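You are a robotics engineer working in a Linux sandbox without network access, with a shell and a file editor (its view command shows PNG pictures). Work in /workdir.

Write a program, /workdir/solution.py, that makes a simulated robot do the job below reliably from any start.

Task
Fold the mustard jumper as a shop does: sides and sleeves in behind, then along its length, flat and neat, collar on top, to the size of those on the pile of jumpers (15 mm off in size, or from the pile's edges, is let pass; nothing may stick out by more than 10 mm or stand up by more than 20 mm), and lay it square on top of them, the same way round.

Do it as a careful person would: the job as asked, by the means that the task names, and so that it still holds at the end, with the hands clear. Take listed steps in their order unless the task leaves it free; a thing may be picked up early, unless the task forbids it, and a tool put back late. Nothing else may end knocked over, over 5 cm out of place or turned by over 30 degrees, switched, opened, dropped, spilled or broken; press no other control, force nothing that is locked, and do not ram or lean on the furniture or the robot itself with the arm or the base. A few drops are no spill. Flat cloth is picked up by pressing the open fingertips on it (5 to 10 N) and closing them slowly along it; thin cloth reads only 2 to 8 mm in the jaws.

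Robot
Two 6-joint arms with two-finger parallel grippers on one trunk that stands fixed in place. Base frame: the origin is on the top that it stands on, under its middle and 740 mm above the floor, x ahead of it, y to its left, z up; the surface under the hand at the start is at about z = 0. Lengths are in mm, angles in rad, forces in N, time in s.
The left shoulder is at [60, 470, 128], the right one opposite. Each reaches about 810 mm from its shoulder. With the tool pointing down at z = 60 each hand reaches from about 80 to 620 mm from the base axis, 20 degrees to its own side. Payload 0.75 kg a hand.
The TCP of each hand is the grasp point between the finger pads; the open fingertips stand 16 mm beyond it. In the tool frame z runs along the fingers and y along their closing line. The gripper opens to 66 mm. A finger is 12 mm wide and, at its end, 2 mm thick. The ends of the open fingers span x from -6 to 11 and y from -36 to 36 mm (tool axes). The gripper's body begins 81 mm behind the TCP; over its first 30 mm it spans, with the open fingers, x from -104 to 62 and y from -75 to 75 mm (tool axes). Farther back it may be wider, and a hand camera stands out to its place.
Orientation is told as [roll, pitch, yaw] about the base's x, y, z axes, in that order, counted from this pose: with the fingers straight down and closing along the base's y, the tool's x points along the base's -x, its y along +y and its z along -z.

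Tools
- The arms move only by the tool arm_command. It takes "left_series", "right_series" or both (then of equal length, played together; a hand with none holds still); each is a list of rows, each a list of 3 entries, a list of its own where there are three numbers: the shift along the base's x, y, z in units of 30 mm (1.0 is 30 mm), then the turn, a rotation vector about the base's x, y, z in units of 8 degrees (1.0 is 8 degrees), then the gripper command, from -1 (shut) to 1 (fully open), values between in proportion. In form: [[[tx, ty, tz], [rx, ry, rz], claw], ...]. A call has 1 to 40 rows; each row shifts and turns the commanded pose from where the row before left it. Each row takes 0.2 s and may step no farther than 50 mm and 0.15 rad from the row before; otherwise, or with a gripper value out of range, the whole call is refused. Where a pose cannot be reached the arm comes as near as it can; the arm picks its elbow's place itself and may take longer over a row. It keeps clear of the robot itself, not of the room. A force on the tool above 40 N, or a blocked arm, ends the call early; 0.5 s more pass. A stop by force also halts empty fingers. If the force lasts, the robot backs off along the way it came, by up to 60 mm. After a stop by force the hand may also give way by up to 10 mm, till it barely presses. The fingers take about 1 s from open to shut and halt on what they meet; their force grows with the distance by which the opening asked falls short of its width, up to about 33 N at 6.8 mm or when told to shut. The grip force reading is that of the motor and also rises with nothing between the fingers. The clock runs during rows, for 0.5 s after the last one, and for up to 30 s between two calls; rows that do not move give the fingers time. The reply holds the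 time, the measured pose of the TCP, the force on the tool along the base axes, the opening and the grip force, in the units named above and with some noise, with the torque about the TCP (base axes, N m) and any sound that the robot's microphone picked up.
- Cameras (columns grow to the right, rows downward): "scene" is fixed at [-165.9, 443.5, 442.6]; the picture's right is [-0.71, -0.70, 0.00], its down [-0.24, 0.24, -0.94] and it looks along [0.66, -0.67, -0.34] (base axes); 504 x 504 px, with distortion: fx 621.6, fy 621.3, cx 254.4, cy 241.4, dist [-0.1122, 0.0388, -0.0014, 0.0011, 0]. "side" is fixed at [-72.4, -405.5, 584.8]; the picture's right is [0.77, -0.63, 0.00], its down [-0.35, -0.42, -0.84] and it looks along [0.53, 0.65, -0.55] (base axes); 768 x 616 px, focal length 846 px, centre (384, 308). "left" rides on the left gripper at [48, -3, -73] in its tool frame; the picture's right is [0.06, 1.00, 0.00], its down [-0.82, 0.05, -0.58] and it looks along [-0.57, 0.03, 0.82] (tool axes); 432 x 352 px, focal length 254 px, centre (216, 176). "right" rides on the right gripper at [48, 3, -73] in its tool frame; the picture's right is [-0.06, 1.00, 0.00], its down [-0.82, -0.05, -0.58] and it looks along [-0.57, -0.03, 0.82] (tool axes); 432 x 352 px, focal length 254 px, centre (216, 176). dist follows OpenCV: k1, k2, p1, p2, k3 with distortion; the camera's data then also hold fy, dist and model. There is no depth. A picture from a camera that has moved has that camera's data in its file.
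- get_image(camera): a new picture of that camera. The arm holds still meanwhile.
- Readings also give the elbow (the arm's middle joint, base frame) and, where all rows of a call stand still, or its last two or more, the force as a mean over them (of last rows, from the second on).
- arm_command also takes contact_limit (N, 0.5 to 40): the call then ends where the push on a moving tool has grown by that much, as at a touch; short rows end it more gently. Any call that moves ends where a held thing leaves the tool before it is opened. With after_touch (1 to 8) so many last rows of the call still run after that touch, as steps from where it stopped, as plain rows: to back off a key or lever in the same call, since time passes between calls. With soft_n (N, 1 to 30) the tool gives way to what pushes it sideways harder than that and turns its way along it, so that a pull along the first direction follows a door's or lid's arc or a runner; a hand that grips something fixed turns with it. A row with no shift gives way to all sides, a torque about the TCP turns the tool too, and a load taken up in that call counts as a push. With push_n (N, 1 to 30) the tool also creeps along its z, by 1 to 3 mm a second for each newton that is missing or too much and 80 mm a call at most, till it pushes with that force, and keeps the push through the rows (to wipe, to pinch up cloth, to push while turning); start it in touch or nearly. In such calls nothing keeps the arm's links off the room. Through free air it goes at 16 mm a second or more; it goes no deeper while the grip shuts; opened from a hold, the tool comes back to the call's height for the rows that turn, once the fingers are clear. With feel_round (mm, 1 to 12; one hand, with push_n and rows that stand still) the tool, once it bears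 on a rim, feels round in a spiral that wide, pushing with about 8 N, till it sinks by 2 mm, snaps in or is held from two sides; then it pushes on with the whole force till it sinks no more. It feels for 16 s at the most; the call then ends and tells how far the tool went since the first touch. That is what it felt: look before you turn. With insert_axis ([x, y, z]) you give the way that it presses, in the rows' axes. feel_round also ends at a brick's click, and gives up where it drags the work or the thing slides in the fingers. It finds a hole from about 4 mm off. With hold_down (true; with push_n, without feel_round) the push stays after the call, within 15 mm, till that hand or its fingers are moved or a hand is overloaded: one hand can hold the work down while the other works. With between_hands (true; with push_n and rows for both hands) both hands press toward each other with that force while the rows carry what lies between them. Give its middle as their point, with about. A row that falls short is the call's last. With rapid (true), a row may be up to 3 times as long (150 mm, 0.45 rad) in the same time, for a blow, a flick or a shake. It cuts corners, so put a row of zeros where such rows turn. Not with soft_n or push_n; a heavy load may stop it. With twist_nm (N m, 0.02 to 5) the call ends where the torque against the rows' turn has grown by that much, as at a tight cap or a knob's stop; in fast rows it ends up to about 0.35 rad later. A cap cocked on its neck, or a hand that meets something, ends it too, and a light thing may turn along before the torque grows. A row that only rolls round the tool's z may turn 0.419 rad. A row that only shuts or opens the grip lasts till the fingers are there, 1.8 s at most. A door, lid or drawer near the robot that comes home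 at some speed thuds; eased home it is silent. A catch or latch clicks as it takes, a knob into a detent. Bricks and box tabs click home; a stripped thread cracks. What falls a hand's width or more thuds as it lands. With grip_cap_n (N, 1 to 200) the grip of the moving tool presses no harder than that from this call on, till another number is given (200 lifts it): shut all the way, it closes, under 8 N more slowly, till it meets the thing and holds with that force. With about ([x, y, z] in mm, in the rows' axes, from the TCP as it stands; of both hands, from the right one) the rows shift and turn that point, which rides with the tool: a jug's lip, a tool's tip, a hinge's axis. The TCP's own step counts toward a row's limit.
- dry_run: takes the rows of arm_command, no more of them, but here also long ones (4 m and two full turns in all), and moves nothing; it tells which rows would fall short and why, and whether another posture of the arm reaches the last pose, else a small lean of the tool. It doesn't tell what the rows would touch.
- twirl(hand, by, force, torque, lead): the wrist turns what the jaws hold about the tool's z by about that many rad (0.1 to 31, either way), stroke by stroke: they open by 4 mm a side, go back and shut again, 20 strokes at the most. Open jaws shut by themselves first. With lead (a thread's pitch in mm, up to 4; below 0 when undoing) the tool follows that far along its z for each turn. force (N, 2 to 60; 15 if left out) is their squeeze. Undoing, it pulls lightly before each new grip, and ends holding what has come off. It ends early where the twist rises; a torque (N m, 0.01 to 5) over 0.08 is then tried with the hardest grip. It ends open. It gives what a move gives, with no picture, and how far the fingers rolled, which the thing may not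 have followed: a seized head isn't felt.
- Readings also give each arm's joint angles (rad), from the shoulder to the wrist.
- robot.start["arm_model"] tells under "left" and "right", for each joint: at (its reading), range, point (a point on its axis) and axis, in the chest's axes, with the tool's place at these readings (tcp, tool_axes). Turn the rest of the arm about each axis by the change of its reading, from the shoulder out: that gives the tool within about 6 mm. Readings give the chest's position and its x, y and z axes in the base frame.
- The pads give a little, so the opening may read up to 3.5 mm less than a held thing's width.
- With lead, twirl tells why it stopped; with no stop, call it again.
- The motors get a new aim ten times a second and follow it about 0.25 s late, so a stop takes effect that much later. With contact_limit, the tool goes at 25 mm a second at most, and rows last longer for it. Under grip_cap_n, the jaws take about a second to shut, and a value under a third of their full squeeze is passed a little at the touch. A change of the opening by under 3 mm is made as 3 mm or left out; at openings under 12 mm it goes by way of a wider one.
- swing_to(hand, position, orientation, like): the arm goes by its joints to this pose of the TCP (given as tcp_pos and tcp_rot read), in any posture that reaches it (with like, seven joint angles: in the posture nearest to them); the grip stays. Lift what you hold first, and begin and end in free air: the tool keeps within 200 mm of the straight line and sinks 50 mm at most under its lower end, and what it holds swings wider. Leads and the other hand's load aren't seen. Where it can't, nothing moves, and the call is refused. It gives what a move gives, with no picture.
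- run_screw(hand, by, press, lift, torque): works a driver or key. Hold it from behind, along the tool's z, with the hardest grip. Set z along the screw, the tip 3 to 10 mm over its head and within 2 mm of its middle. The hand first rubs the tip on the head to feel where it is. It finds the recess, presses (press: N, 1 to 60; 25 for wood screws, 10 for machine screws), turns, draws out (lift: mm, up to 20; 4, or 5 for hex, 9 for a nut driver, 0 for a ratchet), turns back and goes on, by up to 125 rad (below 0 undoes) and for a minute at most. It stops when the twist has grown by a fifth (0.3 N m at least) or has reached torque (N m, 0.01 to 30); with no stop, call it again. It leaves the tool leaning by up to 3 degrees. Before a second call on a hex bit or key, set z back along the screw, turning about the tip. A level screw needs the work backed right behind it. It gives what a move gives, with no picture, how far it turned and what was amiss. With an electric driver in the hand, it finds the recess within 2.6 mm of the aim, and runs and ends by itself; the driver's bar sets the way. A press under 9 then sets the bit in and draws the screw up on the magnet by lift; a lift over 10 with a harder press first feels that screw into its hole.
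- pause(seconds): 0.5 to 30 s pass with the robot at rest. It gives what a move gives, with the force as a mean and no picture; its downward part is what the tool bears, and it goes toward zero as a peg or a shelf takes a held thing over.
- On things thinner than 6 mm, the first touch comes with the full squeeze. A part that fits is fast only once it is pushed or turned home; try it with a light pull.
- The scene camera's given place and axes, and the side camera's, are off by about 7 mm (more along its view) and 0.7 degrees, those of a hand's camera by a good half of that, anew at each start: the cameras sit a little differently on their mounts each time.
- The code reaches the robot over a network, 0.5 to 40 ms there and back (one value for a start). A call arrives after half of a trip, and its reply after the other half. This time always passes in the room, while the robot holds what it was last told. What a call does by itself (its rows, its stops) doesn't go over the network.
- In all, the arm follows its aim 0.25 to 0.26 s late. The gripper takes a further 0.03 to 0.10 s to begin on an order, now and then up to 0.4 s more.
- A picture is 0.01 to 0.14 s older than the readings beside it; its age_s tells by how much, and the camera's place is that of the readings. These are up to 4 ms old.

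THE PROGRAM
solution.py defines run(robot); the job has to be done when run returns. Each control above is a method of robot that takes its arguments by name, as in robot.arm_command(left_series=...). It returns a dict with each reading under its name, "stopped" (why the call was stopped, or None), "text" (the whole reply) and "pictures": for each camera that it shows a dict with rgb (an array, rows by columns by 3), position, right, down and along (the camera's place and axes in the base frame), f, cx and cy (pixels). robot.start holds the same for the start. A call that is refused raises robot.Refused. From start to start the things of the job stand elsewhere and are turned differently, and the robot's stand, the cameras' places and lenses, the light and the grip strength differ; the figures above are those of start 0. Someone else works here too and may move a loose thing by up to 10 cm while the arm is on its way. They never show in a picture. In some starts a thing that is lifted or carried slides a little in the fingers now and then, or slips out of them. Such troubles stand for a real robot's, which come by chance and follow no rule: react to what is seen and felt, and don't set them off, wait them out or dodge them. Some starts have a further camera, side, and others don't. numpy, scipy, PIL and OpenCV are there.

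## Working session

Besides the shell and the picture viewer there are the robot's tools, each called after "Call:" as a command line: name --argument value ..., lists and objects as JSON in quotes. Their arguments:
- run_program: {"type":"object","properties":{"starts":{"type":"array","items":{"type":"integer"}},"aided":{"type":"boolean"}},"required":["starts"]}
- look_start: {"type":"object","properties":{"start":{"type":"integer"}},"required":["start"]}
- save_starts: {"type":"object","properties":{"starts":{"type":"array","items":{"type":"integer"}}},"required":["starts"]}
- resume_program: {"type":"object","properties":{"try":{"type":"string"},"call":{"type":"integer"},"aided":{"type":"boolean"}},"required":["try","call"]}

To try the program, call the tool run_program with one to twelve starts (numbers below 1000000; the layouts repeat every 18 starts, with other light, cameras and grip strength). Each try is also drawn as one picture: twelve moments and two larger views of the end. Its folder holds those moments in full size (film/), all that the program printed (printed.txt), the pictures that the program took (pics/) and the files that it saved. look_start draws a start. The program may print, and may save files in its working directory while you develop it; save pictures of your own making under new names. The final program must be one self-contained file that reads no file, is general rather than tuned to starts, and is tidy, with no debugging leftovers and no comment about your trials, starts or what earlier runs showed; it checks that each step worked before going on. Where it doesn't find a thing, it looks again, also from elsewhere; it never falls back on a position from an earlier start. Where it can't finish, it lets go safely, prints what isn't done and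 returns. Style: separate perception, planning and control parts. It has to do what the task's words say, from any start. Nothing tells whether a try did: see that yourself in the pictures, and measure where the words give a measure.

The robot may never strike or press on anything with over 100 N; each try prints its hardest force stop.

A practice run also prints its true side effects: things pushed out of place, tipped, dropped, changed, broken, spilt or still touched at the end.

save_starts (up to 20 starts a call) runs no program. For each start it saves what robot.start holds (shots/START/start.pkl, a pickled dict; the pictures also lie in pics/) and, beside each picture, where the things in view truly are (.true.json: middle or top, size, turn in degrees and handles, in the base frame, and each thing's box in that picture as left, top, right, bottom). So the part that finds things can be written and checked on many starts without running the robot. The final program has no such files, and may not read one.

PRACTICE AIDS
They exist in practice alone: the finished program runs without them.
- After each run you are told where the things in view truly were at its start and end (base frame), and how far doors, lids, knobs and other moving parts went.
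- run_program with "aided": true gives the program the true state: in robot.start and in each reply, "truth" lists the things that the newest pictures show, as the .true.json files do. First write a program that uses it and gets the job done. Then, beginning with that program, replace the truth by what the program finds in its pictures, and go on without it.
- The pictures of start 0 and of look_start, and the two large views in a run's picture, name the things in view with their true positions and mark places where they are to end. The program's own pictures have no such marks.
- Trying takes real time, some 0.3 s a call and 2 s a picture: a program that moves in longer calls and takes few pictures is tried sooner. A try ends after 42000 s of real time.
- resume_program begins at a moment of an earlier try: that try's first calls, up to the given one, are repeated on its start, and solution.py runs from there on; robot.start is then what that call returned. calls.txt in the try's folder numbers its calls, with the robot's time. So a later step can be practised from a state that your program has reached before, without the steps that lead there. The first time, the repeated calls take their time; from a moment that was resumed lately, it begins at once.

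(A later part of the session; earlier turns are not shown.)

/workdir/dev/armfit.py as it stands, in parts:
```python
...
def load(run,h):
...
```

View /tmp/s57.png

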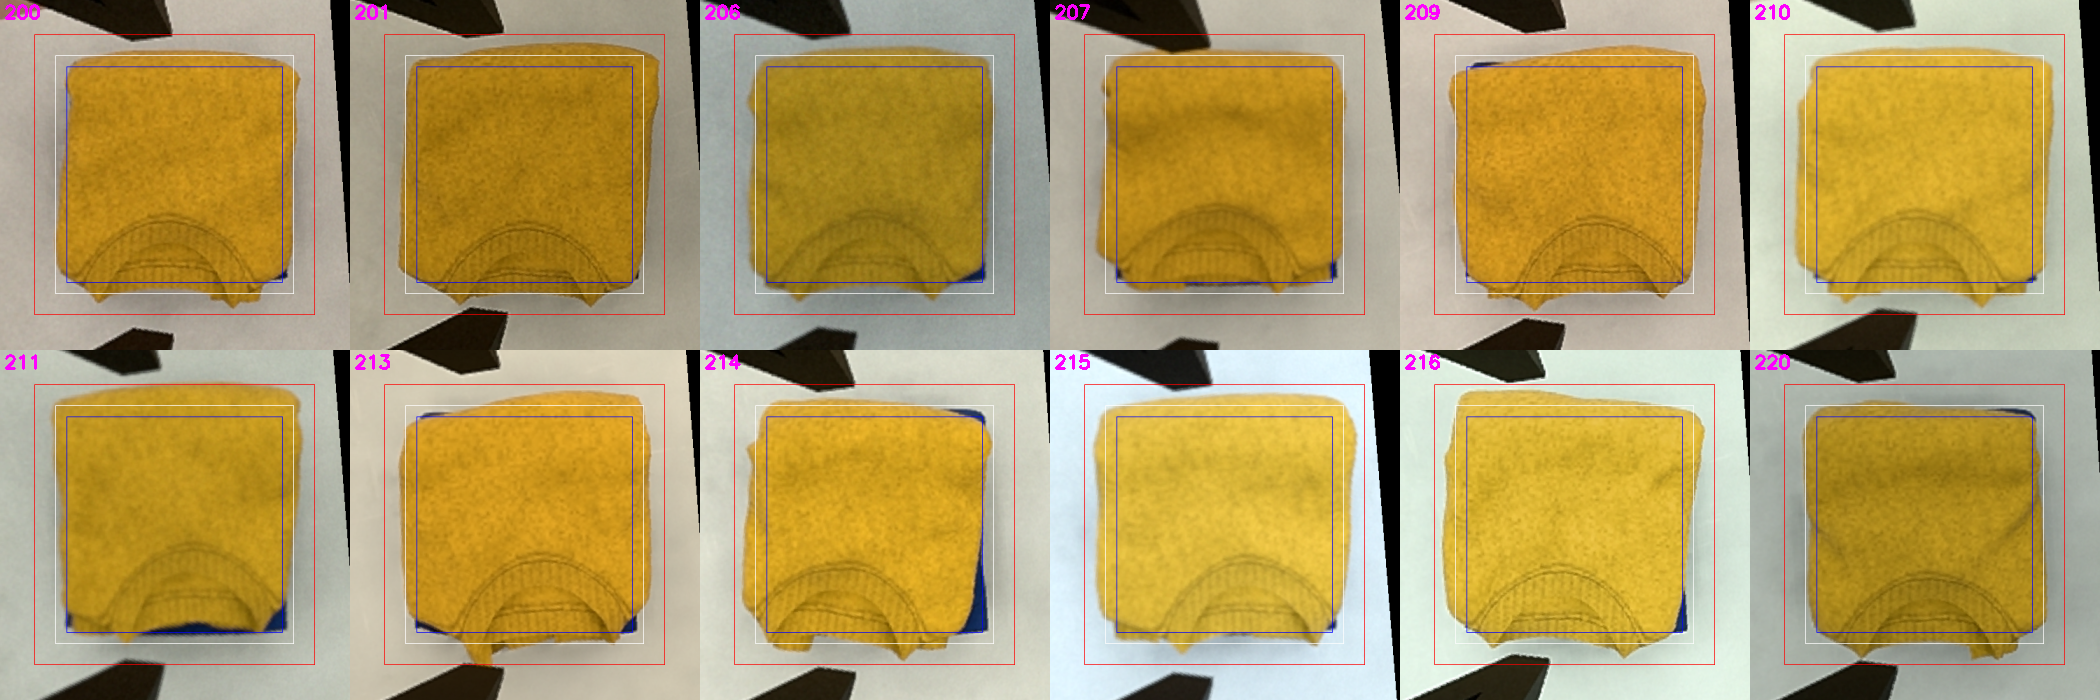

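```bash
cd /workdir/dev; python hem.py 035 038 053 057 >/dev/null; python - <<'E'
import numpy as np,cv2
np.set_printoptions(precision=2,suppress=True,linewidth=200)
R=np.load('/tmp/hem.npy'); names='run start size neck0 tips mid hem bite neckput midput span z neckshift chest1 over1 chest2 over2'.split(); D={n:R[:,i] for i,n in enumerate(names)}
D['strip']=D['hem']-D['mid']; D['tipsput']=D['tips']+D['neckput']
for sel,tag in((R[:,0]>0,'all'),(R[:,0]>36,'late'),((R[:,0]>0)&(D['neckshift']>0),'noslide')):
  for y in('over1','over2'):
    for xs in(['midput'],['span'],['neckput'],['tipsput'],['midput','bite'],['span','bite'],['midput','strip','bite']):
        A=np.c_[np.array([D[x] for x in xs]).T,np.ones(len(R))][sel]; c=np.linalg.lstsq(A,D[y][sel],rcond=None)[0]; print(tag,y,xs,c,round(np.std(D[y][sel]),1),'->',round(np.std(D[y][sel]-A@c),1))
o=np.argsort(D['midput']); print(np.c_[D['midput'],D['span'],D['over1'],D['over2']][o].round().astype(int).T)
E
```

```text
all over1 ['midput'] [ 1.46 26.39] 11.6 -> 8.5
all over1 ['span'] [   1.15 -376.45] 11.6 -> 9.5
all over1 ['neckput'] [ 1.41 24.52] 11.6 -> 8.0
all over1 ['tipsput'] [ 1.57 43.08] 11.6 -> 8.1
all over1 ['midput', 'bite'] [ 1.5   1.78 14.71] 11.6 -> 8.2
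all over1 ['span', 'bite'] [   1.24    2.16 -421.99] 11.6 -> 9.0
all over1 ['midput', 'strip', 'bite'] [  1.52  -1.3    2.59 475.56] 11.6 -> 7.9
all over2 ['midput'] [ 1.61 16.4 ] 13.4 -> 10.3
all over2 ['span'] [   1.34 -452.72] 13.4 -> 11.1
all over2 ['neckput'] [ 1.03 20.33] 13.4 -> 12.0
all over2 ['tipsput'] [ 1.77 34.85] 13.4 -> 9.7
all over2 ['midput', 'bite'] [1.66 2.2  1.96] 13.4 -> 9.9
all over2 ['span', 'bite'] [   1.45    2.67 -509.14] 13.4 -> 10.4
all over2 ['midput', 'strip', 'bite'] [  1.67  -0.54   2.54 193.68] 13.4 -> 9.9
late over1 ['midput'] [ 1.11 31.38] 7.3 -> 6.4
late over1 ['span'] [   0.65 -193.2 ] 7.3 -> 6.8
late over1 ['neckput'] [ 0.89 32.41] 7.3 -> 6.3
late over1 ['tipsput'] [ 1.01 44.18] 7.3 -> 6.6
late over1 ['midput', 'bite'] [ 1.21  0.81 24.87] 7.3 -> 6.3
late over1 ['span', 'bite'] [   0.73    0.7  -226.81] 7.3 -> 6.7
late over1 ['midput', 'strip', 'bite'] [  1.39  -1.01   1.68 377.82] 7.3 -> 6.2
late over2 ['midput'] [ 1.19 21.62] 9.7 -> 9.0
late over2 ['span'] [   0.71 -224.33] 9.7 -> 9.3
late over2 ['neckput'] [-0.02 36.47] 9.7 -> 9.7
late over2 ['tipsput'] [ 1.37 35.18] 9.7 -> 8.8
late over2 ['midput', 'bite'] [1.4  1.57 8.97] 9.7 -> 8.7
late over2 ['span', 'bite'] [   0.88    1.47 -295.33] 9.7 -> 9.0
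late over2 ['midput', 'strip', 'bite'] [  1.56  -0.91   2.35 327.03] 9.7 -> 8.6
noslide over1 ['midput'] [ 1.18 30.1 ] 9.6 -> 7.5
noslide over1 ['span'] [   0.95 -300.94] 9.6 -> 8.0
noslide over1 ['neckput'] [ 1.18 28.12] 9.6 -> 6.8
noslide over1 ['tipsput'] [ 1.29 43.52] 9.6 -> 7.2
noslide over1 ['midput', 'bite'] [ 1.23  1.01 23.12] 9.6 -> 7.4
noslide over1 ['span', 'bite'] [   1.01    1.19 -332.38] 9.6 -> 7.9
noslide over1 ['midput', 'strip', 'bite'] [  1.26  -0.74   1.55 286.53] 9.6 -> 7.3
noslide over2 ['midput'] [ 1.29 20.66] 11.5 -> 9.4
noslide over2 ['span'] [   1.1  -363.23] 11.5 -> 9.7
noslide over2 ['neckput'] [ 0.73 25.1 ] 11.5 -> 10.6
noslide over2 ['tipsput'] [ 1.45 35.32] 11.5 -> 8.9
noslide over2 ['midput', 'bite'] [ 1.35  1.4  11.01] 11.5 -> 9.2
noslide over2 ['span', 'bite'] [   1.19    1.66 -407.24] 11.5 -> 9.4
noslide over2 ['midput', 'strip', 'bite'] [ 1.35  0.04  1.38 -1.62] 11.5 -> 9.2
[[ -4  -2   0   0   1   2   3   4   4   4   5   6   7   8   8   8   9   9  10  10  10  10  10  11  11  12  12  12  12  13  13  13  13  13  14  14  14  14  14  14  14  15  15  16  17  17  18  18]
 [346 349 353 352 354 359 356 358 359 355 360 361 359 358 361 359 359 363 359 362 362 361 363 363 361 364 365 364 366 367 367 366 366 366 367 363 366 367 367 365 368 369 370 369 368 368 373 370]
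 [ 29  21  12  38  45   6  21  34  12  29  43  43  28  48  40  44  44  39  30  40  51  48  48  34  48  40  53  46  52  30  45  39  49  54  56  45  48  53  52  46  45  48  38  48  54  55  41  44]
 [  5  19  -5  23  34  -2  19  26   5  19  38  46  12  39  29  37  40  43  25  33  41  32  46  35  29  28  39  42  51  22  32  40  46  42  35  29  31  51  34  47  37  42  18  44  41  51  27  51]]
```

```bash
cd /workdir; ls dev dev/src; cmp solution.py dev/fold.py; cmp solution.py dev/fold_056.txt; wc -l solution.py; cat dev/src/c_planning.py
```

```text
dev:
__pycache__
armfit.py
bite.py
build.sh
caltest.py
camerr.py
core.py
corners.py
creases.py
exp.py
flare.py
fold.py
fold_027.txt
fold_032.txt
fold_035.txt
fold_038b.txt
fold_047.txt
fold_053.txt
fold_054.txt
fold_055.txt
fold_056.txt
fold_safe.txt
hem.py
kin.py
lay2.py
layers.py
layouts.pk
lean.py
lengths.py
lib0.py
look.py
mock.py
moves.py
ortho.py
outline.py
over.py
piletest.py
pinch.py
pre.py
queue.txt
relay.py
score.py
score2.py
score_032.png
score_035.png
seq.py
sheet.py
skew.py
slabs.py
slabview.py
slabview2.py
src
stages.py
strips.py
summ.py
tips.py
trans.py
tuck.py
turns.py
util.py
widths.py
widths2.py
widths3.py
wrap.py
wrap_solution.txt

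dev/src:
a_base.py
b_perception.py
c_planning.py
d_control.py
e_job.py
1491 solution.py
# ---------------------------------------------------------------------------------------------
# Planning
# ---------------------------------------------------------------------------------------------

WORK_X = 140                    # where the neck lies best for both hands
PARKING = Frame(290, -155, -3)  # where the packet waits for the pile
# Between these places of the pile both hands reach over it without leaning further.
LOADING = Frame(305, 155, -12), Frame(345, 160, -24)
SPLAY = 30                      # two hands that work side by side lean apart by this
SLEEVE_CREASE = -11             # its heading in the jumper's frame
FOLDED_SLEEVE_REACH = 220
WAIST = 336
# The cloth that a crease and its pinch use up.
SLEEVE_SLACK, SHOULDER_SLACK, LENGTH_SLACK = 30, 16, 27
HEM_TAPER = 6                   # the waist goes farther in, to stay hidden under the chest
NARROWING = 2                   # the packet loses this much width as it is handled
LONGEST_STROKE = 96             # two pressing hands can turn it this far at a time
# The packet is pinched this far from its fold and its middle. The bite is deep, with the outer
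# finger rolled down to the table, so that it holds the inner layers too while the packet hangs.
FOLD_GRIP = (19, 54)
ROLL_LEAN = 0.38                # rolled hands lean left, lest the right wrist stand straight
# Once the packet is laid down, its fold lies this far beyond each hand's pinch.
FOLD_OVERHANG = {"left": 49, "right": 45}
PUSH_BEND = 0.18                # a pushed pile follows curves up to this, in degrees a mm
CALIBRATION_POSES = ((-90, 150, 260, 0, -15, -15), (-60, 130, 250, 50, -20, -20),
                     (-130, 120, 170, 10, 20, -20), (-70, 230, 230, -60, 0, 0),
                     (70, 150, 200, -120, -10, 15), (20, 260, 150, -90, 15, 0))
# The fold's way up from the table, as (u, v, z, roll), and down onto the pile, as (u, z, roll).
LIFT = ((0, 0, 8, 16), (3, 0, 40, 11), (18, 0, 90, 5), (42, 0, 140, 0), (56, 0, 180, 0),
        (62, 15, 212, 0), (50, 65, 250, 0))
DRAPE = ((-148, 126, 0), (-98, 124, 6), (-55, 104, 14), (-30, 82, 20), (-11, 58, 26), (0, 34, 30))


@dataclass
class Carry:
    """Each hand pinches at the first pose of its way and lets go at the last."""
    ways: dict
    opening: float
    withdraw: tuple = (0, 0, 18)
    release: float = 22


def mirrored(wish, side):
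    return np.asarray(wish, float) * [1, side, 1, side, 1, side]


def calibration_poses(centre):
    return [{hand: mirrored(wish, SIDE[hand]) + [centre[0], centre[1] / 2, 0, 0, 0, 0]
             for hand in HANDS} for wish in CALIBRATION_POSES]


def survey_pose(arm, frame, half_width, stagger):
    """Above the hand's own edge of the jumper, or as near to that as the arm reaches. The hands
    are staggered, so that each sees past its fingers to one end."""
    side = SIDE[arm.hand]
    ahead = stagger * side * (1 if frame.y > 0 else -1)
    wish = frame.pose((ahead, side * half_width), 330, -side * 90, -2)
    while arm.stretch(wish) > EASY_REACH - 5 and wish[2] > 200:
        wish += [0, 8 * np.sign(arm.shoulder[1] - wish[1]), -6, 0, 0, 0]
    return wish


def uncrossed(wishes):
    """The same poses, with each hand drawn out to its own side of the other."""
    if len(wishes) < 2:
        return wishes
    gap = wishes["left"][1] - wishes["right"][1]
    outward = max(0, 110 - gap / 2) if gap < 90 else 0
    return {hand: wish + [0, SIDE[hand] * outward, 0, 0, 0, 0] for hand, wish in wishes.items()}


def aside_pose(hand, middle_y):
    return pose((290, middle_y + SIDE[hand] * 360), 260, -SIDE[hand] * 90)


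def overhead_poses(arm, frame, z, offsets, half_size=135):
    """Poses with the camera at these offsets over the frame and all round it in view."""
    def poses(heading):
        for offset in offsets:
            pitch = -np.degrees(np.arctan2(half_size + offset, z - 90))
            camera = np.r_[frame.origin + offset * direction(heading), z]
            tips = camera + tool_axes(heading, pitch, 0) @ CAMERA_TO_TIPS
            yield pose(tips, tips[2], heading, pitch)

    def awkwardness(heading):
        twist = abs(heading - bearing(frame.origin - arm.shoulder[:2]))
        lean = max(np.linalg.norm(turn_between(arm.leaned(wish), tool_axes(*wish[3:])))
                   for wish in poses(heading))
        return np.degrees(lean) + 0.01 * abs(heading) + max(0, twist - 140)

    return list(poses(min((frame.heading + turn for turn in (-180, -90, 0, 90)), key=awkwardness)))


def arch(start, end, height, power, count):
    """A way over a crease, flatter than a half circle so that the cloth stays slack. The hand
    rolls only on the way down."""
    angles = np.linspace(0, np.pi, count + 1)
    radii = (np.abs(np.cos(angles)) ** power + np.sin(angles) ** power) ** (-1 / power)
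    way = np.linspace(start, end, count + 1)
    way[:, :2] = (start[:2] + end[:2]) / 2 - np.outer(radii * np.cos(angles), (end - start)[:2] / 2)
    way[:, 2] += height * radii * np.sin(angles)
    way[:, 5] = np.interp(angles / np.pi, [0.4, 0.9], [start[5], end[5]])
    return way


def sleeve_fold(shape, frame, side):
    """The cuff goes across the back, over a crease through the armpit."""
    points = frame.local(shape.points) * [1, side]
    root = ARMPIT + [-48, 18]
    lengths = np.linalg.norm(points - root, axis=1) * (points[:, 1] > FOLDED_SLEEVE_REACH - 20)
    cuff = points[lengths > lengths.max() - 8].mean(axis=0)
    pick = cuff - 7 * unit(cuff - root)
    normal = direction(SLEEVE_CREASE + 90)
    span = 2 * (pick - ARMPIT) @ normal - SLEEVE_SLACK
    place = pick - span * normal
    way = arch(frame.pose(pick * [1, side], 4, -side * 40),
               frame.pose(place * [1, side], 14, side * (40 + 2 * SLEEVE_CREASE), 0, side * 35),
               0.24 * span, 1.7, 14)
    beyond_cuff = direction(frame.heading + side * (2 * SLEEVE_CREASE - 50))
    return Carry({HAND_ON[side]: way}, 30, (*20 * beyond_cuff, 12))


def side_fold(shape, frame, side, width, last):
    """The far hand takes the shoulder, the near one the waist. The first crease lies half the
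    width from the middle, and the last one the whole width from the first."""
    points = frame.local(shape.points) * [1, side]
    shoulder = points[np.argmax(points @ direction(135)), 0] + 14
    ways = {}
    for hand, u, slack, z, turn, roll in ((HAND_ON[-side], shoulder, SHOULDER_SLACK, 24, 38, 30),
                                          (HAND_ON[side], WAIST, -HEM_TAPER, 16, 0, 8)):
        far_edge, edge = np.sort(side * shape.across(frame, u))
        crease = width + far_edge if last else width / 2 + np.clip((far_edge + edge) / 4, -6, 6)
        v = edge - 8
        span = max(2 * (v - crease) - slack, 50)
        ways[hand] = arch(frame.pose((u, side * v), 4, side * turn),
                          frame.pose((u, side * (v - span)), z, -side * turn, 0, side * roll),
                          0.4 * span, 1.6, 10)
    return Carry(ways, 26, (*-8 * side * frame.axes[1], 18))


def length_fold(shape, frame, length):
    """Both corners of the hem go up to the collar."""
    top = frame.local(shape.points)[:, 0].min()
    edges = shape.across(frame, 340)
    ways = {}
    for hand, side in SIDE.items():
        v = side * ((side * edges).max() - 16)
        hem = shape.along(frame, v)[1] - 9
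        span = 2 * (hem - top - length) - LENGTH_SLACK
        ways[hand] = arch(frame.pose((hem, v), 4, -side * 90, SPLAY),
                          frame.pose((hem - span, v), 30, -side * 90, SPLAY, side * 15),
                          0.38 * span, 1.5, 16)
    return Carry(ways, 32, (*-14 * frame.axes[0], 10))


def gliding(start, goal, grips, z):
    """Ways for hands that stay at their (u, v) while the frame goes from start to goal."""
    count = int(max(np.linalg.norm(goal.origin - start.origin) / 15,
                    abs(goal.heading - start.heading) / 5)) + 2
    frames = [start.toward(goal, share) for share in np.linspace(0, 1, count)]
    return {hand: np.array([frame.pose(uv, z, turn, pitch) for frame in frames])
            for hand, (uv, turn, pitch) in grips.items()}


def side_by_side(u, v, half_gap):
    return {hand: ((u, v + side * half_gap), -side * 90, SPLAY) for hand, side in SIDE.items()}


def pull(shape, frame, goal):
    """Two pressing hands draw the jumper toward the goal by its leading edge."""
    along, across = frame.local(goal.origin)
    if abs(along) > max(0.8 * abs(across), 20):
        u = 65 if along < 0 else 310
        grips = side_by_side(u, shape.across(frame, u).mean(), 65)
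        goal = frame.moved(along, np.clip(across, -0.7 * abs(along), 0.7 * abs(along)),
                           goal.heading - frame.heading)
    else:
        side = 1 if across > 0 else -1
        v = side * (min((side * shape.across(frame, u)).max() for u in (90, 280)) - 40)
        far = 1 if frame.toward(goal, 0.5).world((280, v))[1] > 0 else -1
        grips = {HAND_ON[far]: ((280, v), -far * 90, 20), HAND_ON[-far]: ((90, v), far * 90, 20)}
    return gliding(frame, goal, grips, 8), goal


def turning_stroke(packet, goal):
    """The next stroke by which two pressing hands take the packet toward the goal."""
    strokes = np.ceil(max(abs(goal.heading - packet.heading), 1) / LONGEST_STROKE)
    end = packet.toward(goal, 1 / strokes)
    end = replace(end, x=max(end.x, goal.x))
    turn = end.heading - packet.heading
    return gliding(replace(packet, heading=-turn / 2), replace(end, heading=turn / 2),
                   side_by_side(0, 0, 58), 22), end


def push_course(start, goal):
    """A pushed pile goes square to the pushed face, so it has to be steered to its goal.
    Gives the way that face looks, the curve's bends at both ends, and how badly they serve."""
    chord = goal.origin - start.origin
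    length, turn = np.linalg.norm(chord), goal.heading - start.heading
    face = 90 * round(wrapped(bearing(chord) - start.heading - turn / 2) / 90)
    slant = wrapped(bearing(chord) - start.heading - face)
    first, last = np.meshgrid(*[np.linspace(-PUSH_BEND, PUSH_BEND, 41) * length] * 2)
    cost = (length * np.radians((2 * first + last) / 6 - slant)) ** 2 \
        + ((first + last) / 2 - turn) ** 2 + 1000 * (first ** 2 + last ** 2) / length ** 2
    return face, first.flat[cost.argmin()], last.flat[cost.argmin()], cost.min()


def loading_place(home):
    """The pile's frame for loading, turned so that one push takes it home again."""
    places = [Frame.toward(*LOADING, share) for share in np.linspace(0, 1, 7)]
    return min(places, key=lambda place: push_course(place, home)[-1])


def pile_push(start, goal, half_size):
    """The left hand's way behind one face of the pile, and where that takes the pile."""
    face, first, last, _ = push_course(start, goal)
    chord = goal.origin - start.origin
    shares = np.linspace(0, 1, int(np.linalg.norm(chord) / 15) + 2)
    headings = start.heading + first * shares + (last - first) * shares ** 2 / 2
    steps = direction(face + (headings[1:] + headings[:-1]) / 2).T
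    course = np.vstack([np.zeros(2), np.cumsum(steps, axis=0)])
    course *= chord @ course[-1] / (course[-1] @ course[-1])
    frames = [Frame(*(start.origin + xy), heading) for xy, heading in zip(course, headings)]
    behind = -direction(face) * half_size
    lean = (face, 32) if face in (0, -90) else (face - 180 * np.sign(face), -32)
    way = [frame.pose(behind, 6, *lean) for frame in frames]
    clear = [frame.pose(behind - 42 * direction(face), 6, *lean) for frame in (start, frames[-1])]
    return np.array([clear[0], *way, clear[1]]), frames[-1]


def over_far_edge(pile, z):
    return {hand: pile.frame.pose((pile.length / 2, side * 55), z, -side * 90, SPLAY)
            for hand, side in SIDE.items()}


def transfer(shape, packet, pile, pile_top, far_edges):
    """The packet hangs from its fold and is trailed over the pile, collar first."""
    frame = packet.frame
    middle = shape.across(frame, -packet.length / 2 + 25).mean()
    inset, half_gap = FOLD_GRIP
    hanging = pile_top + packet.length + 15
    ways = {}
    for hand, side in SIDE.items():
        grip = middle + side * half_gap
        fold = shape.along(frame, grip)[0] + inset
        way = [frame.pose((fold + u, grip + v), z, -side * 90, SPLAY + side * roll * ROLL_LEAN,
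                          side * roll) for u, v, z, roll in LIFT]
        release = far_edges[hand] - FOLD_OVERHANG[hand]
        course = [(-115, -150, hanging, 0), (-135, -55, hanging - 10, 0),
                  (-135, 0, pile_top + 133, 0)]
        course += [(release + u, 0, pile_top + z, trail) for u, z, trail in DRAPE]
        beside = side * (half_gap - 1)
        way += [pile.pose((u, v + beside), z, -side * 90, SPLAY, -side * trail)
                for u, v, z, trail in course]
        ways[hand] = np.array(way)
    return Carry(ways, 60, (*28 * pile.axes[0], 20), 35)


def pats(frame, z):
    """Places for both hands to press the packet flat: at its fold, then in its middle."""
    return [{hand: frame.pose((u, side * 55), z, -side * 90, SPLAY) for hand, side in SIDE.items()}
            for u in (45, -10)]


def nudges(frame, bulges, half_width, depth, z):
    """Two rounds of ways on which both hands close in on the sides and rise as they draw back.
    Where a side bulges they go this deep, at last with a fingertip on its farthest point."""
    rounds = [{}, {}]
    for hand, side in SIDE.items():
        own = bulges[side * bulges[:, 1] > 0]
        points, end = (own, half_width - depth) if len(own) else (bulges, half_width + 6)
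        peak = np.clip(points[np.abs(points[:, 1]).argmax(), 0], -66, 66)
        for ways, inward in zip(rounds, (FULL_OPENING, FULL_OPENING / 2)):
            u = peak - np.copysign(inward, peak)
            ways[hand] = [frame.pose((u, side * v), z + lift, -side * 90, 10) for v, lift in (
                (half_width + 42, 0), (half_width + 22, 0), (end, 0), (end + 8, 22),
                (half_width + 42, 22))]
    return rounds
```

```bash
cd /workdir; cat dev/src/e_job.py
```

```text
# ---------------------------------------------------------------------------------------------
# The job
# ---------------------------------------------------------------------------------------------

TRIES = 4
PINCH_FORCE, DRAG_FORCE, PILE_FORCE = 6, 5, 19
PACKET_HEIGHT = 12
PILE_RIM = 2                    # the pile's corners stand out this far beyond its sides
PILE_SHOULDER = 3               # its outline lies this far below a pressing fingertip
STICK_OUT, SIZE_TOLERANCE = 10, 15
PILE_GUESSES = ((390, 520), (390, 340), (300, 620), (470, 600))


class Job:
    def __init__(self, robot):
        self.hands = Hands(robot)
        self.frame = None           # the jumper's: at the neck, later in the packet's middle
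        self.shape = None           # its outline, as long as nothing has touched it
        self.sleeves_out = [1, -1]
        self.open_sides = [1, -1]
        self.packet = None
        self.pile = self.pile_hue = self.pile_top = self.size = None
        self.home = None            # where the pile stood, once it has been moved
        self.loaded = False
        self.flaws = []

    def steps(self):
        return [("find the jumper", self.calibrate),
                ("measure the pile", self.measure_pile),
                ("fold the left sleeve", lambda: self.fold_sleeve(1)),
                ("fold the right sleeve", lambda: self.fold_sleeve(-1)),
                ("fold the first side", self.fold_side),
                ("fold the second side", self.fold_side),
                ("fold it along its length", self.fold_length),
                ("turn the packet", self.turn_packet),
                ("bring the pile nearer", self.fetch_pile),
                ("lay the packet on the pile", self.lay_on_pile),
                ("pat it flat", self.pat_flat),
                ("square it up", self.square_up)]

    def persist(self, step):
        """Run a step; after a setback, let go, look afresh and run it again."""
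        for tries_left in reversed(range(TRIES)):
            try:
                return step()
            except Setback as setback:
                self.shape = None
                self.free_hands()
                if not tries_left:
                    raise Unfinished(str(setback)) from None

    def free_hands(self):
        for _ in range(TRIES):
            low = [hand for hand in HANDS if self.hands.aim[hand][2] < CLEAR_HEIGHT
                   or self.hands.opening[hand] < FULL_OPENING]
            try:
                if low:
                    self.hands.let_go(low, FULL_OPENING)
                return
            except Setback:
                continue

    # Looking

    def survey(self, centre, half_widths, stagger, z):
        """The jumper's whole outline; if need be, look again from elsewhere."""
        for wider in (0, 50, 130):
            self.hands.travel({hand: survey_pose(arm, centre, half_widths[SIDE[hand]] + wider,
                                                 stagger)
                               for hand, arm in self.hands.arms.items()}, hold=1)
            shape, seen = mustard_shape([self.hands.look(hand) for hand in HANDS], centre.origin, z)
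            if seen > 0.9:
                return shape
            if shape:
                centre = Frame(*shape.centroid, centre.heading)
        raise Setback("the jumper is not wholly in view")

    def look_at_jumper(self):
        if self.shape:
            return
        half_widths = {side: 330 if side in self.sleeves_out else 170 if side in self.open_sides
                       else 130 for side in (1, -1)}
        shape = self.survey(self.frame.moved(180), half_widths, 70, 4 if self.open_sides else 8)
        if self.open_sides:
            self.frame, miss = align(shape, landmarks(self.open_sides), self.frame)
            if miss > 12:
                raise Setback("the jumper does not lie flat")
        else:
            strip = fit_box(lambda z: shape.points, Box(self.frame, 0, 0, 0)).frame
            self.frame = strip.moved(shape.along(strip, 0)[1] - BODY_LENGTH)
        self.shape = shape

    def look_at_packet(self):
        if not self.shape:
            upright = replace(self.frame, heading=0)
            self.shape = self.survey(upright, {1: 130, -1: 130}, 25, PACKET_HEIGHT)
            self.packet = fit_box(lambda z: self.shape.points, Box(self.frame, 0, 0, 0))
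            self.frame = self.packet.frame

    def look_down(self, frame, z, offsets, half_size=135):
        views = []
        for wish in overhead_poses(self.hands.arms["left"], frame, z, offsets, half_size):
            self.hands.travel({"left": wish}, hold=1)
            views.append(self.hands.look("left"))
        return views

    def pile_mask(self, view):
        return view.mustard if self.loaded else view.of_hue(self.pile_hue)

    def find_pile(self):
        for place in PILE_GUESSES:
            view, = self.look_down(Frame(*place, 0), 450, [-40], 200)
            centre, hue = pile_patch(view, view.mustard if self.loaded else view.coloured, 60)
            if centre is not None:
                self.pile_hue = hue
                box = top_box([view], self.pile_mask, Box(Frame(*centre, 0), 0, 0, 60))
                if box:
                    return box
        raise Setback("the pile is not in view")

    def look_at_pile(self, offsets=(0,)):
        """The top of the pile, seen from right above it."""
        guess = self.pile or self.find_pile()
        for _ in range(3):
            views = self.look_down(guess.frame, guess.height + 315, offsets)
            box = top_box(views, self.pile_mask, guess)
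            if box and box.frame.is_near(guess.frame, 35, 45) and min(box.length, box.width) > 120:
                return box, views
            guess = replace(guess, frame=(box or self.find_pile()).frame)
        raise Setback("the top of the pile is not in view")

    def look_at_laid_jumper(self):
        self.stand_aside("right", 100)
        laid, views = self.look_at_pile()
        return laid, views[0]

    def approach(self, ways, mask_of, shape, z):
        """Hover over the ways' starts and make sure that the thing is still there."""
        self.hands.travel({hand: raised(way[0], way[0][2] + HOVER) for hand, way in ways.items()},
                          hold=1)
        views = [self.hands.look(hand) for hand in ways]
        for view, way in zip(views, ways.values()):
            if mismatch(view, mask_of(view), shape, z, way[0][:2]) > 0.1:
                raise Setback("the work is no longer where it was seen")
        return views

    # Handling

    def stand_aside(self, hand, middle_y):
        self.hands.travel({hand: aside_pose(hand, middle_y)})

    def carry(self, planner, *details):
        """Plan from the survey, then once more from close by, and carry that out."""
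        shape, self.shape = self.shape, None
        views = self.approach(planner(shape, *details).ways, lambda view: view.mustard, shape, 8)
        self.hands.carry(planner(refined(shape, views, 5), *details), PINCH_FORCE)

    def drag(self, ways, goal):
        self.approach(ways, lambda view: view.mustard, self.shape, 8)
        self.shape = None
        self.hands.drag(ways, DRAG_FORCE)
        self.frame = goal

    def bring_to(self, goal, y_tolerance):
        for _ in range(3):
            self.look_at_jumper()
            if (abs(self.frame.x - goal.x) < 28 and abs(self.frame.y - goal.y) < y_tolerance
                    and abs(self.frame.heading - goal.heading) < 7):
                return
            self.drag(*pull(self.shape, self.frame, goal))
        self.look_at_jumper()

    # Steps

    def calibrate(self):
        """Find the flat jumper, and learn the arms' errors from its known outline."""
        for centre in (Frame(350, -40, 0), Frame(260, -40, 0), Frame(430, -100, 0)):
            self.hands.travel({hand: survey_pose(arm, centre, 310, 60)
                               for hand, arm in self.hands.arms.items()}, hold=1)
            views = [self.hands.look(hand) for hand in HANDS]
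            shape, _ = mustard_shape(views, centre.origin, FLAT_HEIGHT, carve=False)
            if shape:
                break
        else:
            raise Setback("no mustard jumper is in view")
        frame, _ = align(shape, CUT.points, Frame(*(shape.centroid - CUT.centroid), 0))
        for goals in calibration_poses(frame.world((180, 0))):
            self.hands.travel(goals, hold=1)
            views += [self.hands.look(hand) for hand in HANDS]
        errors, self.frame = calibrate(self.hands.arms, views, frame)
        for hand, arm in self.hands.arms.items():
            arm.correct(errors[hand])

    def measure_pile(self):
        self.pile = None
        self.pile, views = self.look_at_pile((-100, 25))
        if collar_turn(views[-1], self.pile) != 0:
            raise Setback("the pile's collar does not face the robot")
        goal = self.pile.frame.pose((0, 0), self.pile.height + 12)
        self.approach({"left": [goal]}, self.pile_mask, self.pile, self.pile.height)
        self.pile_top = self.hands.pat({"left": goal}, PINCH_FORCE)["left"]
        self.pile = top_box(views[-1:], self.pile_mask,
                            replace(self.pile, height=self.pile_top - PILE_SHOULDER))
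        self.size = self.pile.length, self.pile.width

    def fold_sleeve(self, side):
        self.look_at_jumper()
        if overhang(self.shape, self.frame, side) > FOLDED_SLEEVE_REACH:
            self.stand_aside(HAND_ON[-side], self.frame.y)
            self.carry(sleeve_fold, self.frame, side)
            self.look_at_jumper()
        if overhang(self.shape, self.frame, side) > FOLDED_SLEEVE_REACH:
            raise Setback("the sleeve still lies out")
        self.sleeves_out.remove(side)

    def fold_side(self):
        """The side that lies nearer to the middle of the table goes first."""
        self.look_at_jumper()
        side = min(self.open_sides, key=lambda side: side * (self.frame.y - 8))
        self.bring_to(Frame(WORK_X, -side * 35, 0), 28)
        self.carry(side_fold, self.frame, side, self.size[1] + NARROWING, len(self.open_sides) == 1)
        self.open_sides.remove(side)
        try:
            self.persist(self.look_at_jumper)
            if np.ptp(self.shape.across(self.frame, 250)) > 265 - 50 * (not self.open_sides):
                raise Setback("the side did not stay folded")
        except Setback:
            self.open_sides.append(side)
            raise

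    def fold_length(self):
        self.bring_to(Frame(WORK_X, 0, 0), 60)
        neck = self.frame
        self.carry(length_fold, neck, self.size[0])
        self.frame = neck.moved(85, turn=-180)
        self.persist(self.look_at_packet)
        if self.packet.length > 0.75 * BODY_LENGTH:
            self.frame = neck
            raise Setback("the hem did not stay on the collar")

    def turn_packet(self):
        for _ in range(4):
            self.look_at_packet()
            if self.frame.is_near(PARKING, 35, 15):
                return
            self.drag(*turning_stroke(self.frame, PARKING))
        raise Setback("the packet does not follow the hands")

    def fetch_pile(self):
        self.stand_aside("right", 0)
        for _ in range(3):
            self.pile, _ = self.look_at_pile()
            start = self.pile.frame
            goal = loading_place(self.home or start)
            if start.is_near(goal, 25, 10):
                return
            ways = gliding(start, goal, {"left": ((0, 0), 0, 0)}, self.pile_top + 6)
            self.approach(ways, self.pile_mask, self.pile, self.pile.height)
            self.home = self.home or start
            self.hands.drag(ways, PILE_FORCE)
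            self.pile = replace(self.pile, frame=goal)
        raise Setback("the pile does not follow the hand")

    def lay_on_pile(self):
        self.shape = None
        self.fetch_pile()
        self.hands.travel(over_far_edge(self.pile, self.pile_top + 45), hold=1)
        views = {hand: self.hands.look(hand) for hand in HANDS}
        far_edges = {hand: far_end(view, self.pile_mask(view), self.pile)
                     for hand, view in views.items()}
        self.turn_packet()
        self.carry(transfer, self.packet, self.pile.frame, self.pile_top, far_edges)
        self.loaded = True
        self.pile = replace(self.pile, height=self.pile_top + 22)

    def pat_flat(self):
        for goals in pats(self.pile.frame, self.pile_top + 32):
            self.hands.travel({hand: raised(goal, goal[2] + HOVER) for hand, goal in goals.items()})
            self.hands.pat(goals, PINCH_FORCE)

    def square_up(self):
        """Sides that stand out are nudged in, deeper each time that they spring back."""
        below, half_width = self.pile.frame, self.size[1] / 2 + PILE_RIM + STICK_OUT
        laid, view = self.look_at_laid_jumper()
        for depth in (9, 13):
            out = bulges(view, self.pile, half_width)
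            if len(out) < 3 or not laid.frame.is_near(below, 20, 12):
                break
            rounds = nudges(below, out, half_width, depth, self.pile_top + 13)
            self.approach(rounds[0], self.pile_mask, laid, laid.height)
            for ways in rounds:
                self.hands.nudge(ways)
            laid, view = self.look_at_laid_jumper()
        if not laid.frame.is_near(below, 12, 8) or len(bulges(view, self.pile, half_width + 5)):
            self.flaws.append("the jumper does not lie square on the pile")
        excess = np.subtract((laid.length, laid.width), self.size) - 2 * PILE_RIM
        if np.abs(excess).max() > SIZE_TOLERANCE:
            self.flaws.append("the jumper is not folded to the size of the pile")

    def return_pile(self):
        self.stand_aside("right", 0)
        for tolerance in (15, 20, 25, 35):
            self.pile = replace(self.pile, frame=self.look_at_pile()[0].frame)
            if self.pile.frame.is_near(self.home, tolerance, 15):
                return
            way, reached = pile_push(self.pile.frame, self.home, self.size[1] / 2 + PILE_RIM + 6)
            self.hands.shove("left", way)
            self.pile = replace(self.pile, frame=reached)
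        raise Setback("the pile does not go back to its place")

    def clear_hands(self):
        self.hands.travel({hand: aside_pose(hand, 0) for hand in HANDS})

    def run(self):
        steps = self.steps()
        for index, (name, step) in enumerate(steps):
            if not self.attempt(name, step):
                self.flaws += [f"not begun: {later}" for later, _ in steps[index + 1:]]
                break
        if self.home:
            self.attempt("put the pile back", self.return_pile)
        self.attempt("clear the hands", self.clear_hands)
        print("\n".join(self.flaws) or "The jumper lies folded on the pile.")

    def attempt(self, name, step):
        try:
            self.persist(step)
        except Unfinished as reason:
            self.flaws.append(f"could not {name}: {reason}")
            return False
        return True


def run(robot):
    Job(robot).run()
```

```bash
cd /workdir; cat dev/lengths.py; cat dev/score2.py; ls; ls tries 2>/dev/null | tail -30
```

```text
import sys,glob,re,pickle,subprocess,numpy as np,fold as F
np.set_printoptions(linewidth=220,suppress=True,precision=1)
rows=[]; num=lambda s:np.array(re.findall(r'-?\d+\.?\d*',s),float)
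for r in sys.argv[1:]:
  sc={l.split()[0]:num(l.split('median')[1]) for l in subprocess.run(['python3','score.py',r,'1'],capture_output=True,text=True).stdout.split('\n') if 'median' in l}
  for run in sorted(glob.glob(f'../runs/{r}_start*')):
    n=run.split('start')[-1]; P={p.split()[0]:p for p in open(run+'/log.txt').read().split('== ')[1:]}; s=sc[n]
    h=np.array([num(x) for x in re.findall(r'\|[lr] (\[.*?g[\d.]+)',''.join(re.findall(r'(?:hold|level).*\n',P['lay'])))])[-6:]
    pk=num(re.findall(r'packet (.*?) h',P['lay'])[-1]); f=F.Frame(*pk[:3]); t=re.findall(r'top \((.*?)\) \S+ h(\d+)',P['lay'])[-1]; pl=F.Frame(*num(t[0]))
    al=num(re.findall(r'along(.*)',P['lay'])[-1]).reshape(-1,2); fold=al[[3,1],0]
    far=np.mean([float(x) for x in re.findall(r'far (\S+) of',P['lay'])[-2:]])
    depth=(f.local(h[:2,:2])[:,0]-fold).mean(); end=pl.local(h[4:,:2])[:,0].mean()
    neck=num(re.findall(r'packet.*neck(\[.*?\])',P['lay'])[-1]); hem=al[[1,3],1].mean()-f.local(neck[:2])[0]
    rows.append([int(r),int(n),s[1],s[4],s[4]+s[5],s[1]-end,end,far,depth,h[:2,2].mean(),h[:2,-1].mean(),h[2:4,-1].mean(),h[4:,2].mean(),int(t[1]),pk[3],hem,int(re.findall(r'\] top(\d+)',P['turn'])[-1]),pl.heading])
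R=np.array(rows); names='run start far near len over end faredge depth zpick g0 g1 zend h plen hem t3 head'.split()
print(names); print(R.mean(0)); print(R.std(0))
for k in(2,3,4,5): print(names[k],{n:float(round(np.corrcoef(R[:,k],R[:,i])[0,1],2)) for i,n in enumerate(names)})
"""score2.py RUNS -> extents of the laid jumper against the top slab, from a plain run's pictures."""
import sys,glob,json,numpy as np,cv2,fold as F
class NoArm:
    joints=None; read_axes=np.eye(3); read_tcp=np.zeros(3); errors=np.zeros(15)
    def truly(s,p,a,j,e): return p,a
def view(f):
    d=json.load(open(f[:-4]+'.json')); d['rgb']=cv2.imread(f)[:,:,::-1].copy(); v=F.View(d,NoArm()); v.rgb=cv2.resize(d['rgb'],None,fx=2,fy=2,interpolation=cv2.INTER_CUBIC); v.name=f; return v
ims=[]; o=[]
for run in sorted(sum((glob.glob(f'/workdir/runs/{r}'+('' if 'start' in r else '_start*')) for r in sys.argv[1].split(',')),[]),key=lambda x:int(x.split('start')[-1])):
    name=run.split('start')[-1]; bare=laid=None
    for f in sorted(glob.glob(run+'/pics/*_left.png'))[14:]:
        d=json.load(open(f[:-4]+'.json')); x,y,z=d['position']
        if not(z>340 and 90<y<235 and d['along'][2]<-.85): continue
        v=view(f); g=F.table_grid(v.position[:2],45,3); vis=v.from_above(~v.hidden,g,70)>0
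        if (v.from_above(v.of_hue(110),g,70)>0)[vis].mean()>.8: bare=v; laid=None
        elif bare and abs(z-bare.position[2]-27)<14 and np.linalg.norm(v.position[:2]-bare.position[:2])<30 and (v.from_above(v.mustard,g,92)>0)[vis].mean()>.6: laid=v
    if not laid: print(name,'-'); continue
    # level the camera: the slab's outline gives place and scale
    b=F.top_box([bare],lambda v:v.of_hue(110),F.Box(F.Frame(*bare.position[:2],-15),0,0,65)); k=np.array([b.length/171,b.width/166]); f=b.frame
    G=f.world(F.table_grid(np.zeros(2),125,.5)[::-1,::-1]*k); v=laid; z=92
    P=f.local(v.cast(v.edge(v.mustard),z))/k; P=P[np.abs(P).max(1)<135]
    med=lambda a,s:np.median(s*P[(s*P[:,a]>50)&(np.abs(P[:,1-a])<65),a])
    md=[med(0,-1),med(0,1),med(1,-1),med(1,1)]; ext=[-P[:,0].min(),P[:,0].max(),-P[:,1].min(),P[:,1].max()]
    box=F.fit_box(lambda z:P,F.Box(F.Frame(0,0,0),0,0,0)); prof=[np.ptp(P[np.abs(P[:,0]-u)<5,1]) for u in(-62,-35,0,35,62)]; o.append(md+ext+prof)
    print(name,'near/far/right/left median',np.int_(np.round(md)).tolist(),'max',np.int_(np.round(ext)).tolist(),f'size {md[0]+md[1]:.0f}x{md[2]+md[3]:.0f} ({ext[0]+ext[1]:.0f}x{ext[2]+ext[3]:.0f}) turn {box.frame.heading:.1f} slab {b.length:.0f}x{b.width:.0f} W',np.int_(prof).tolist())
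    im=np.dstack([v.from_above(v.rgb[...,c],G,z) for c in range(3)]).copy()
    for h,col in((86,(255,255,255)),(100,(255,0,0)),(71,(0,0,255))):
        a,bb=int(249-2*h),int(249+2*h); cv2.rectangle(im,(a,a),(bb,bb),col,1)
    im=cv2.resize(im,(350,350),interpolation=cv2.INTER_AREA); cv2.putText(im,name,(4,18),0,.6,(255,0,255),2); ims.append(im)
print('mean',np.mean(o,0).round(1),'sd',np.std(o,0).round(1))
while len(ims)%6: ims.append(ims[0]*0)
cv2.imwrite('/tmp/s.png',np.vstack([np.hstack(ims[i:i+6]) for i in range(0,len(ims),6)])[:,:,::-1])
dev
pics
runs
shots
solution.py
start0
```

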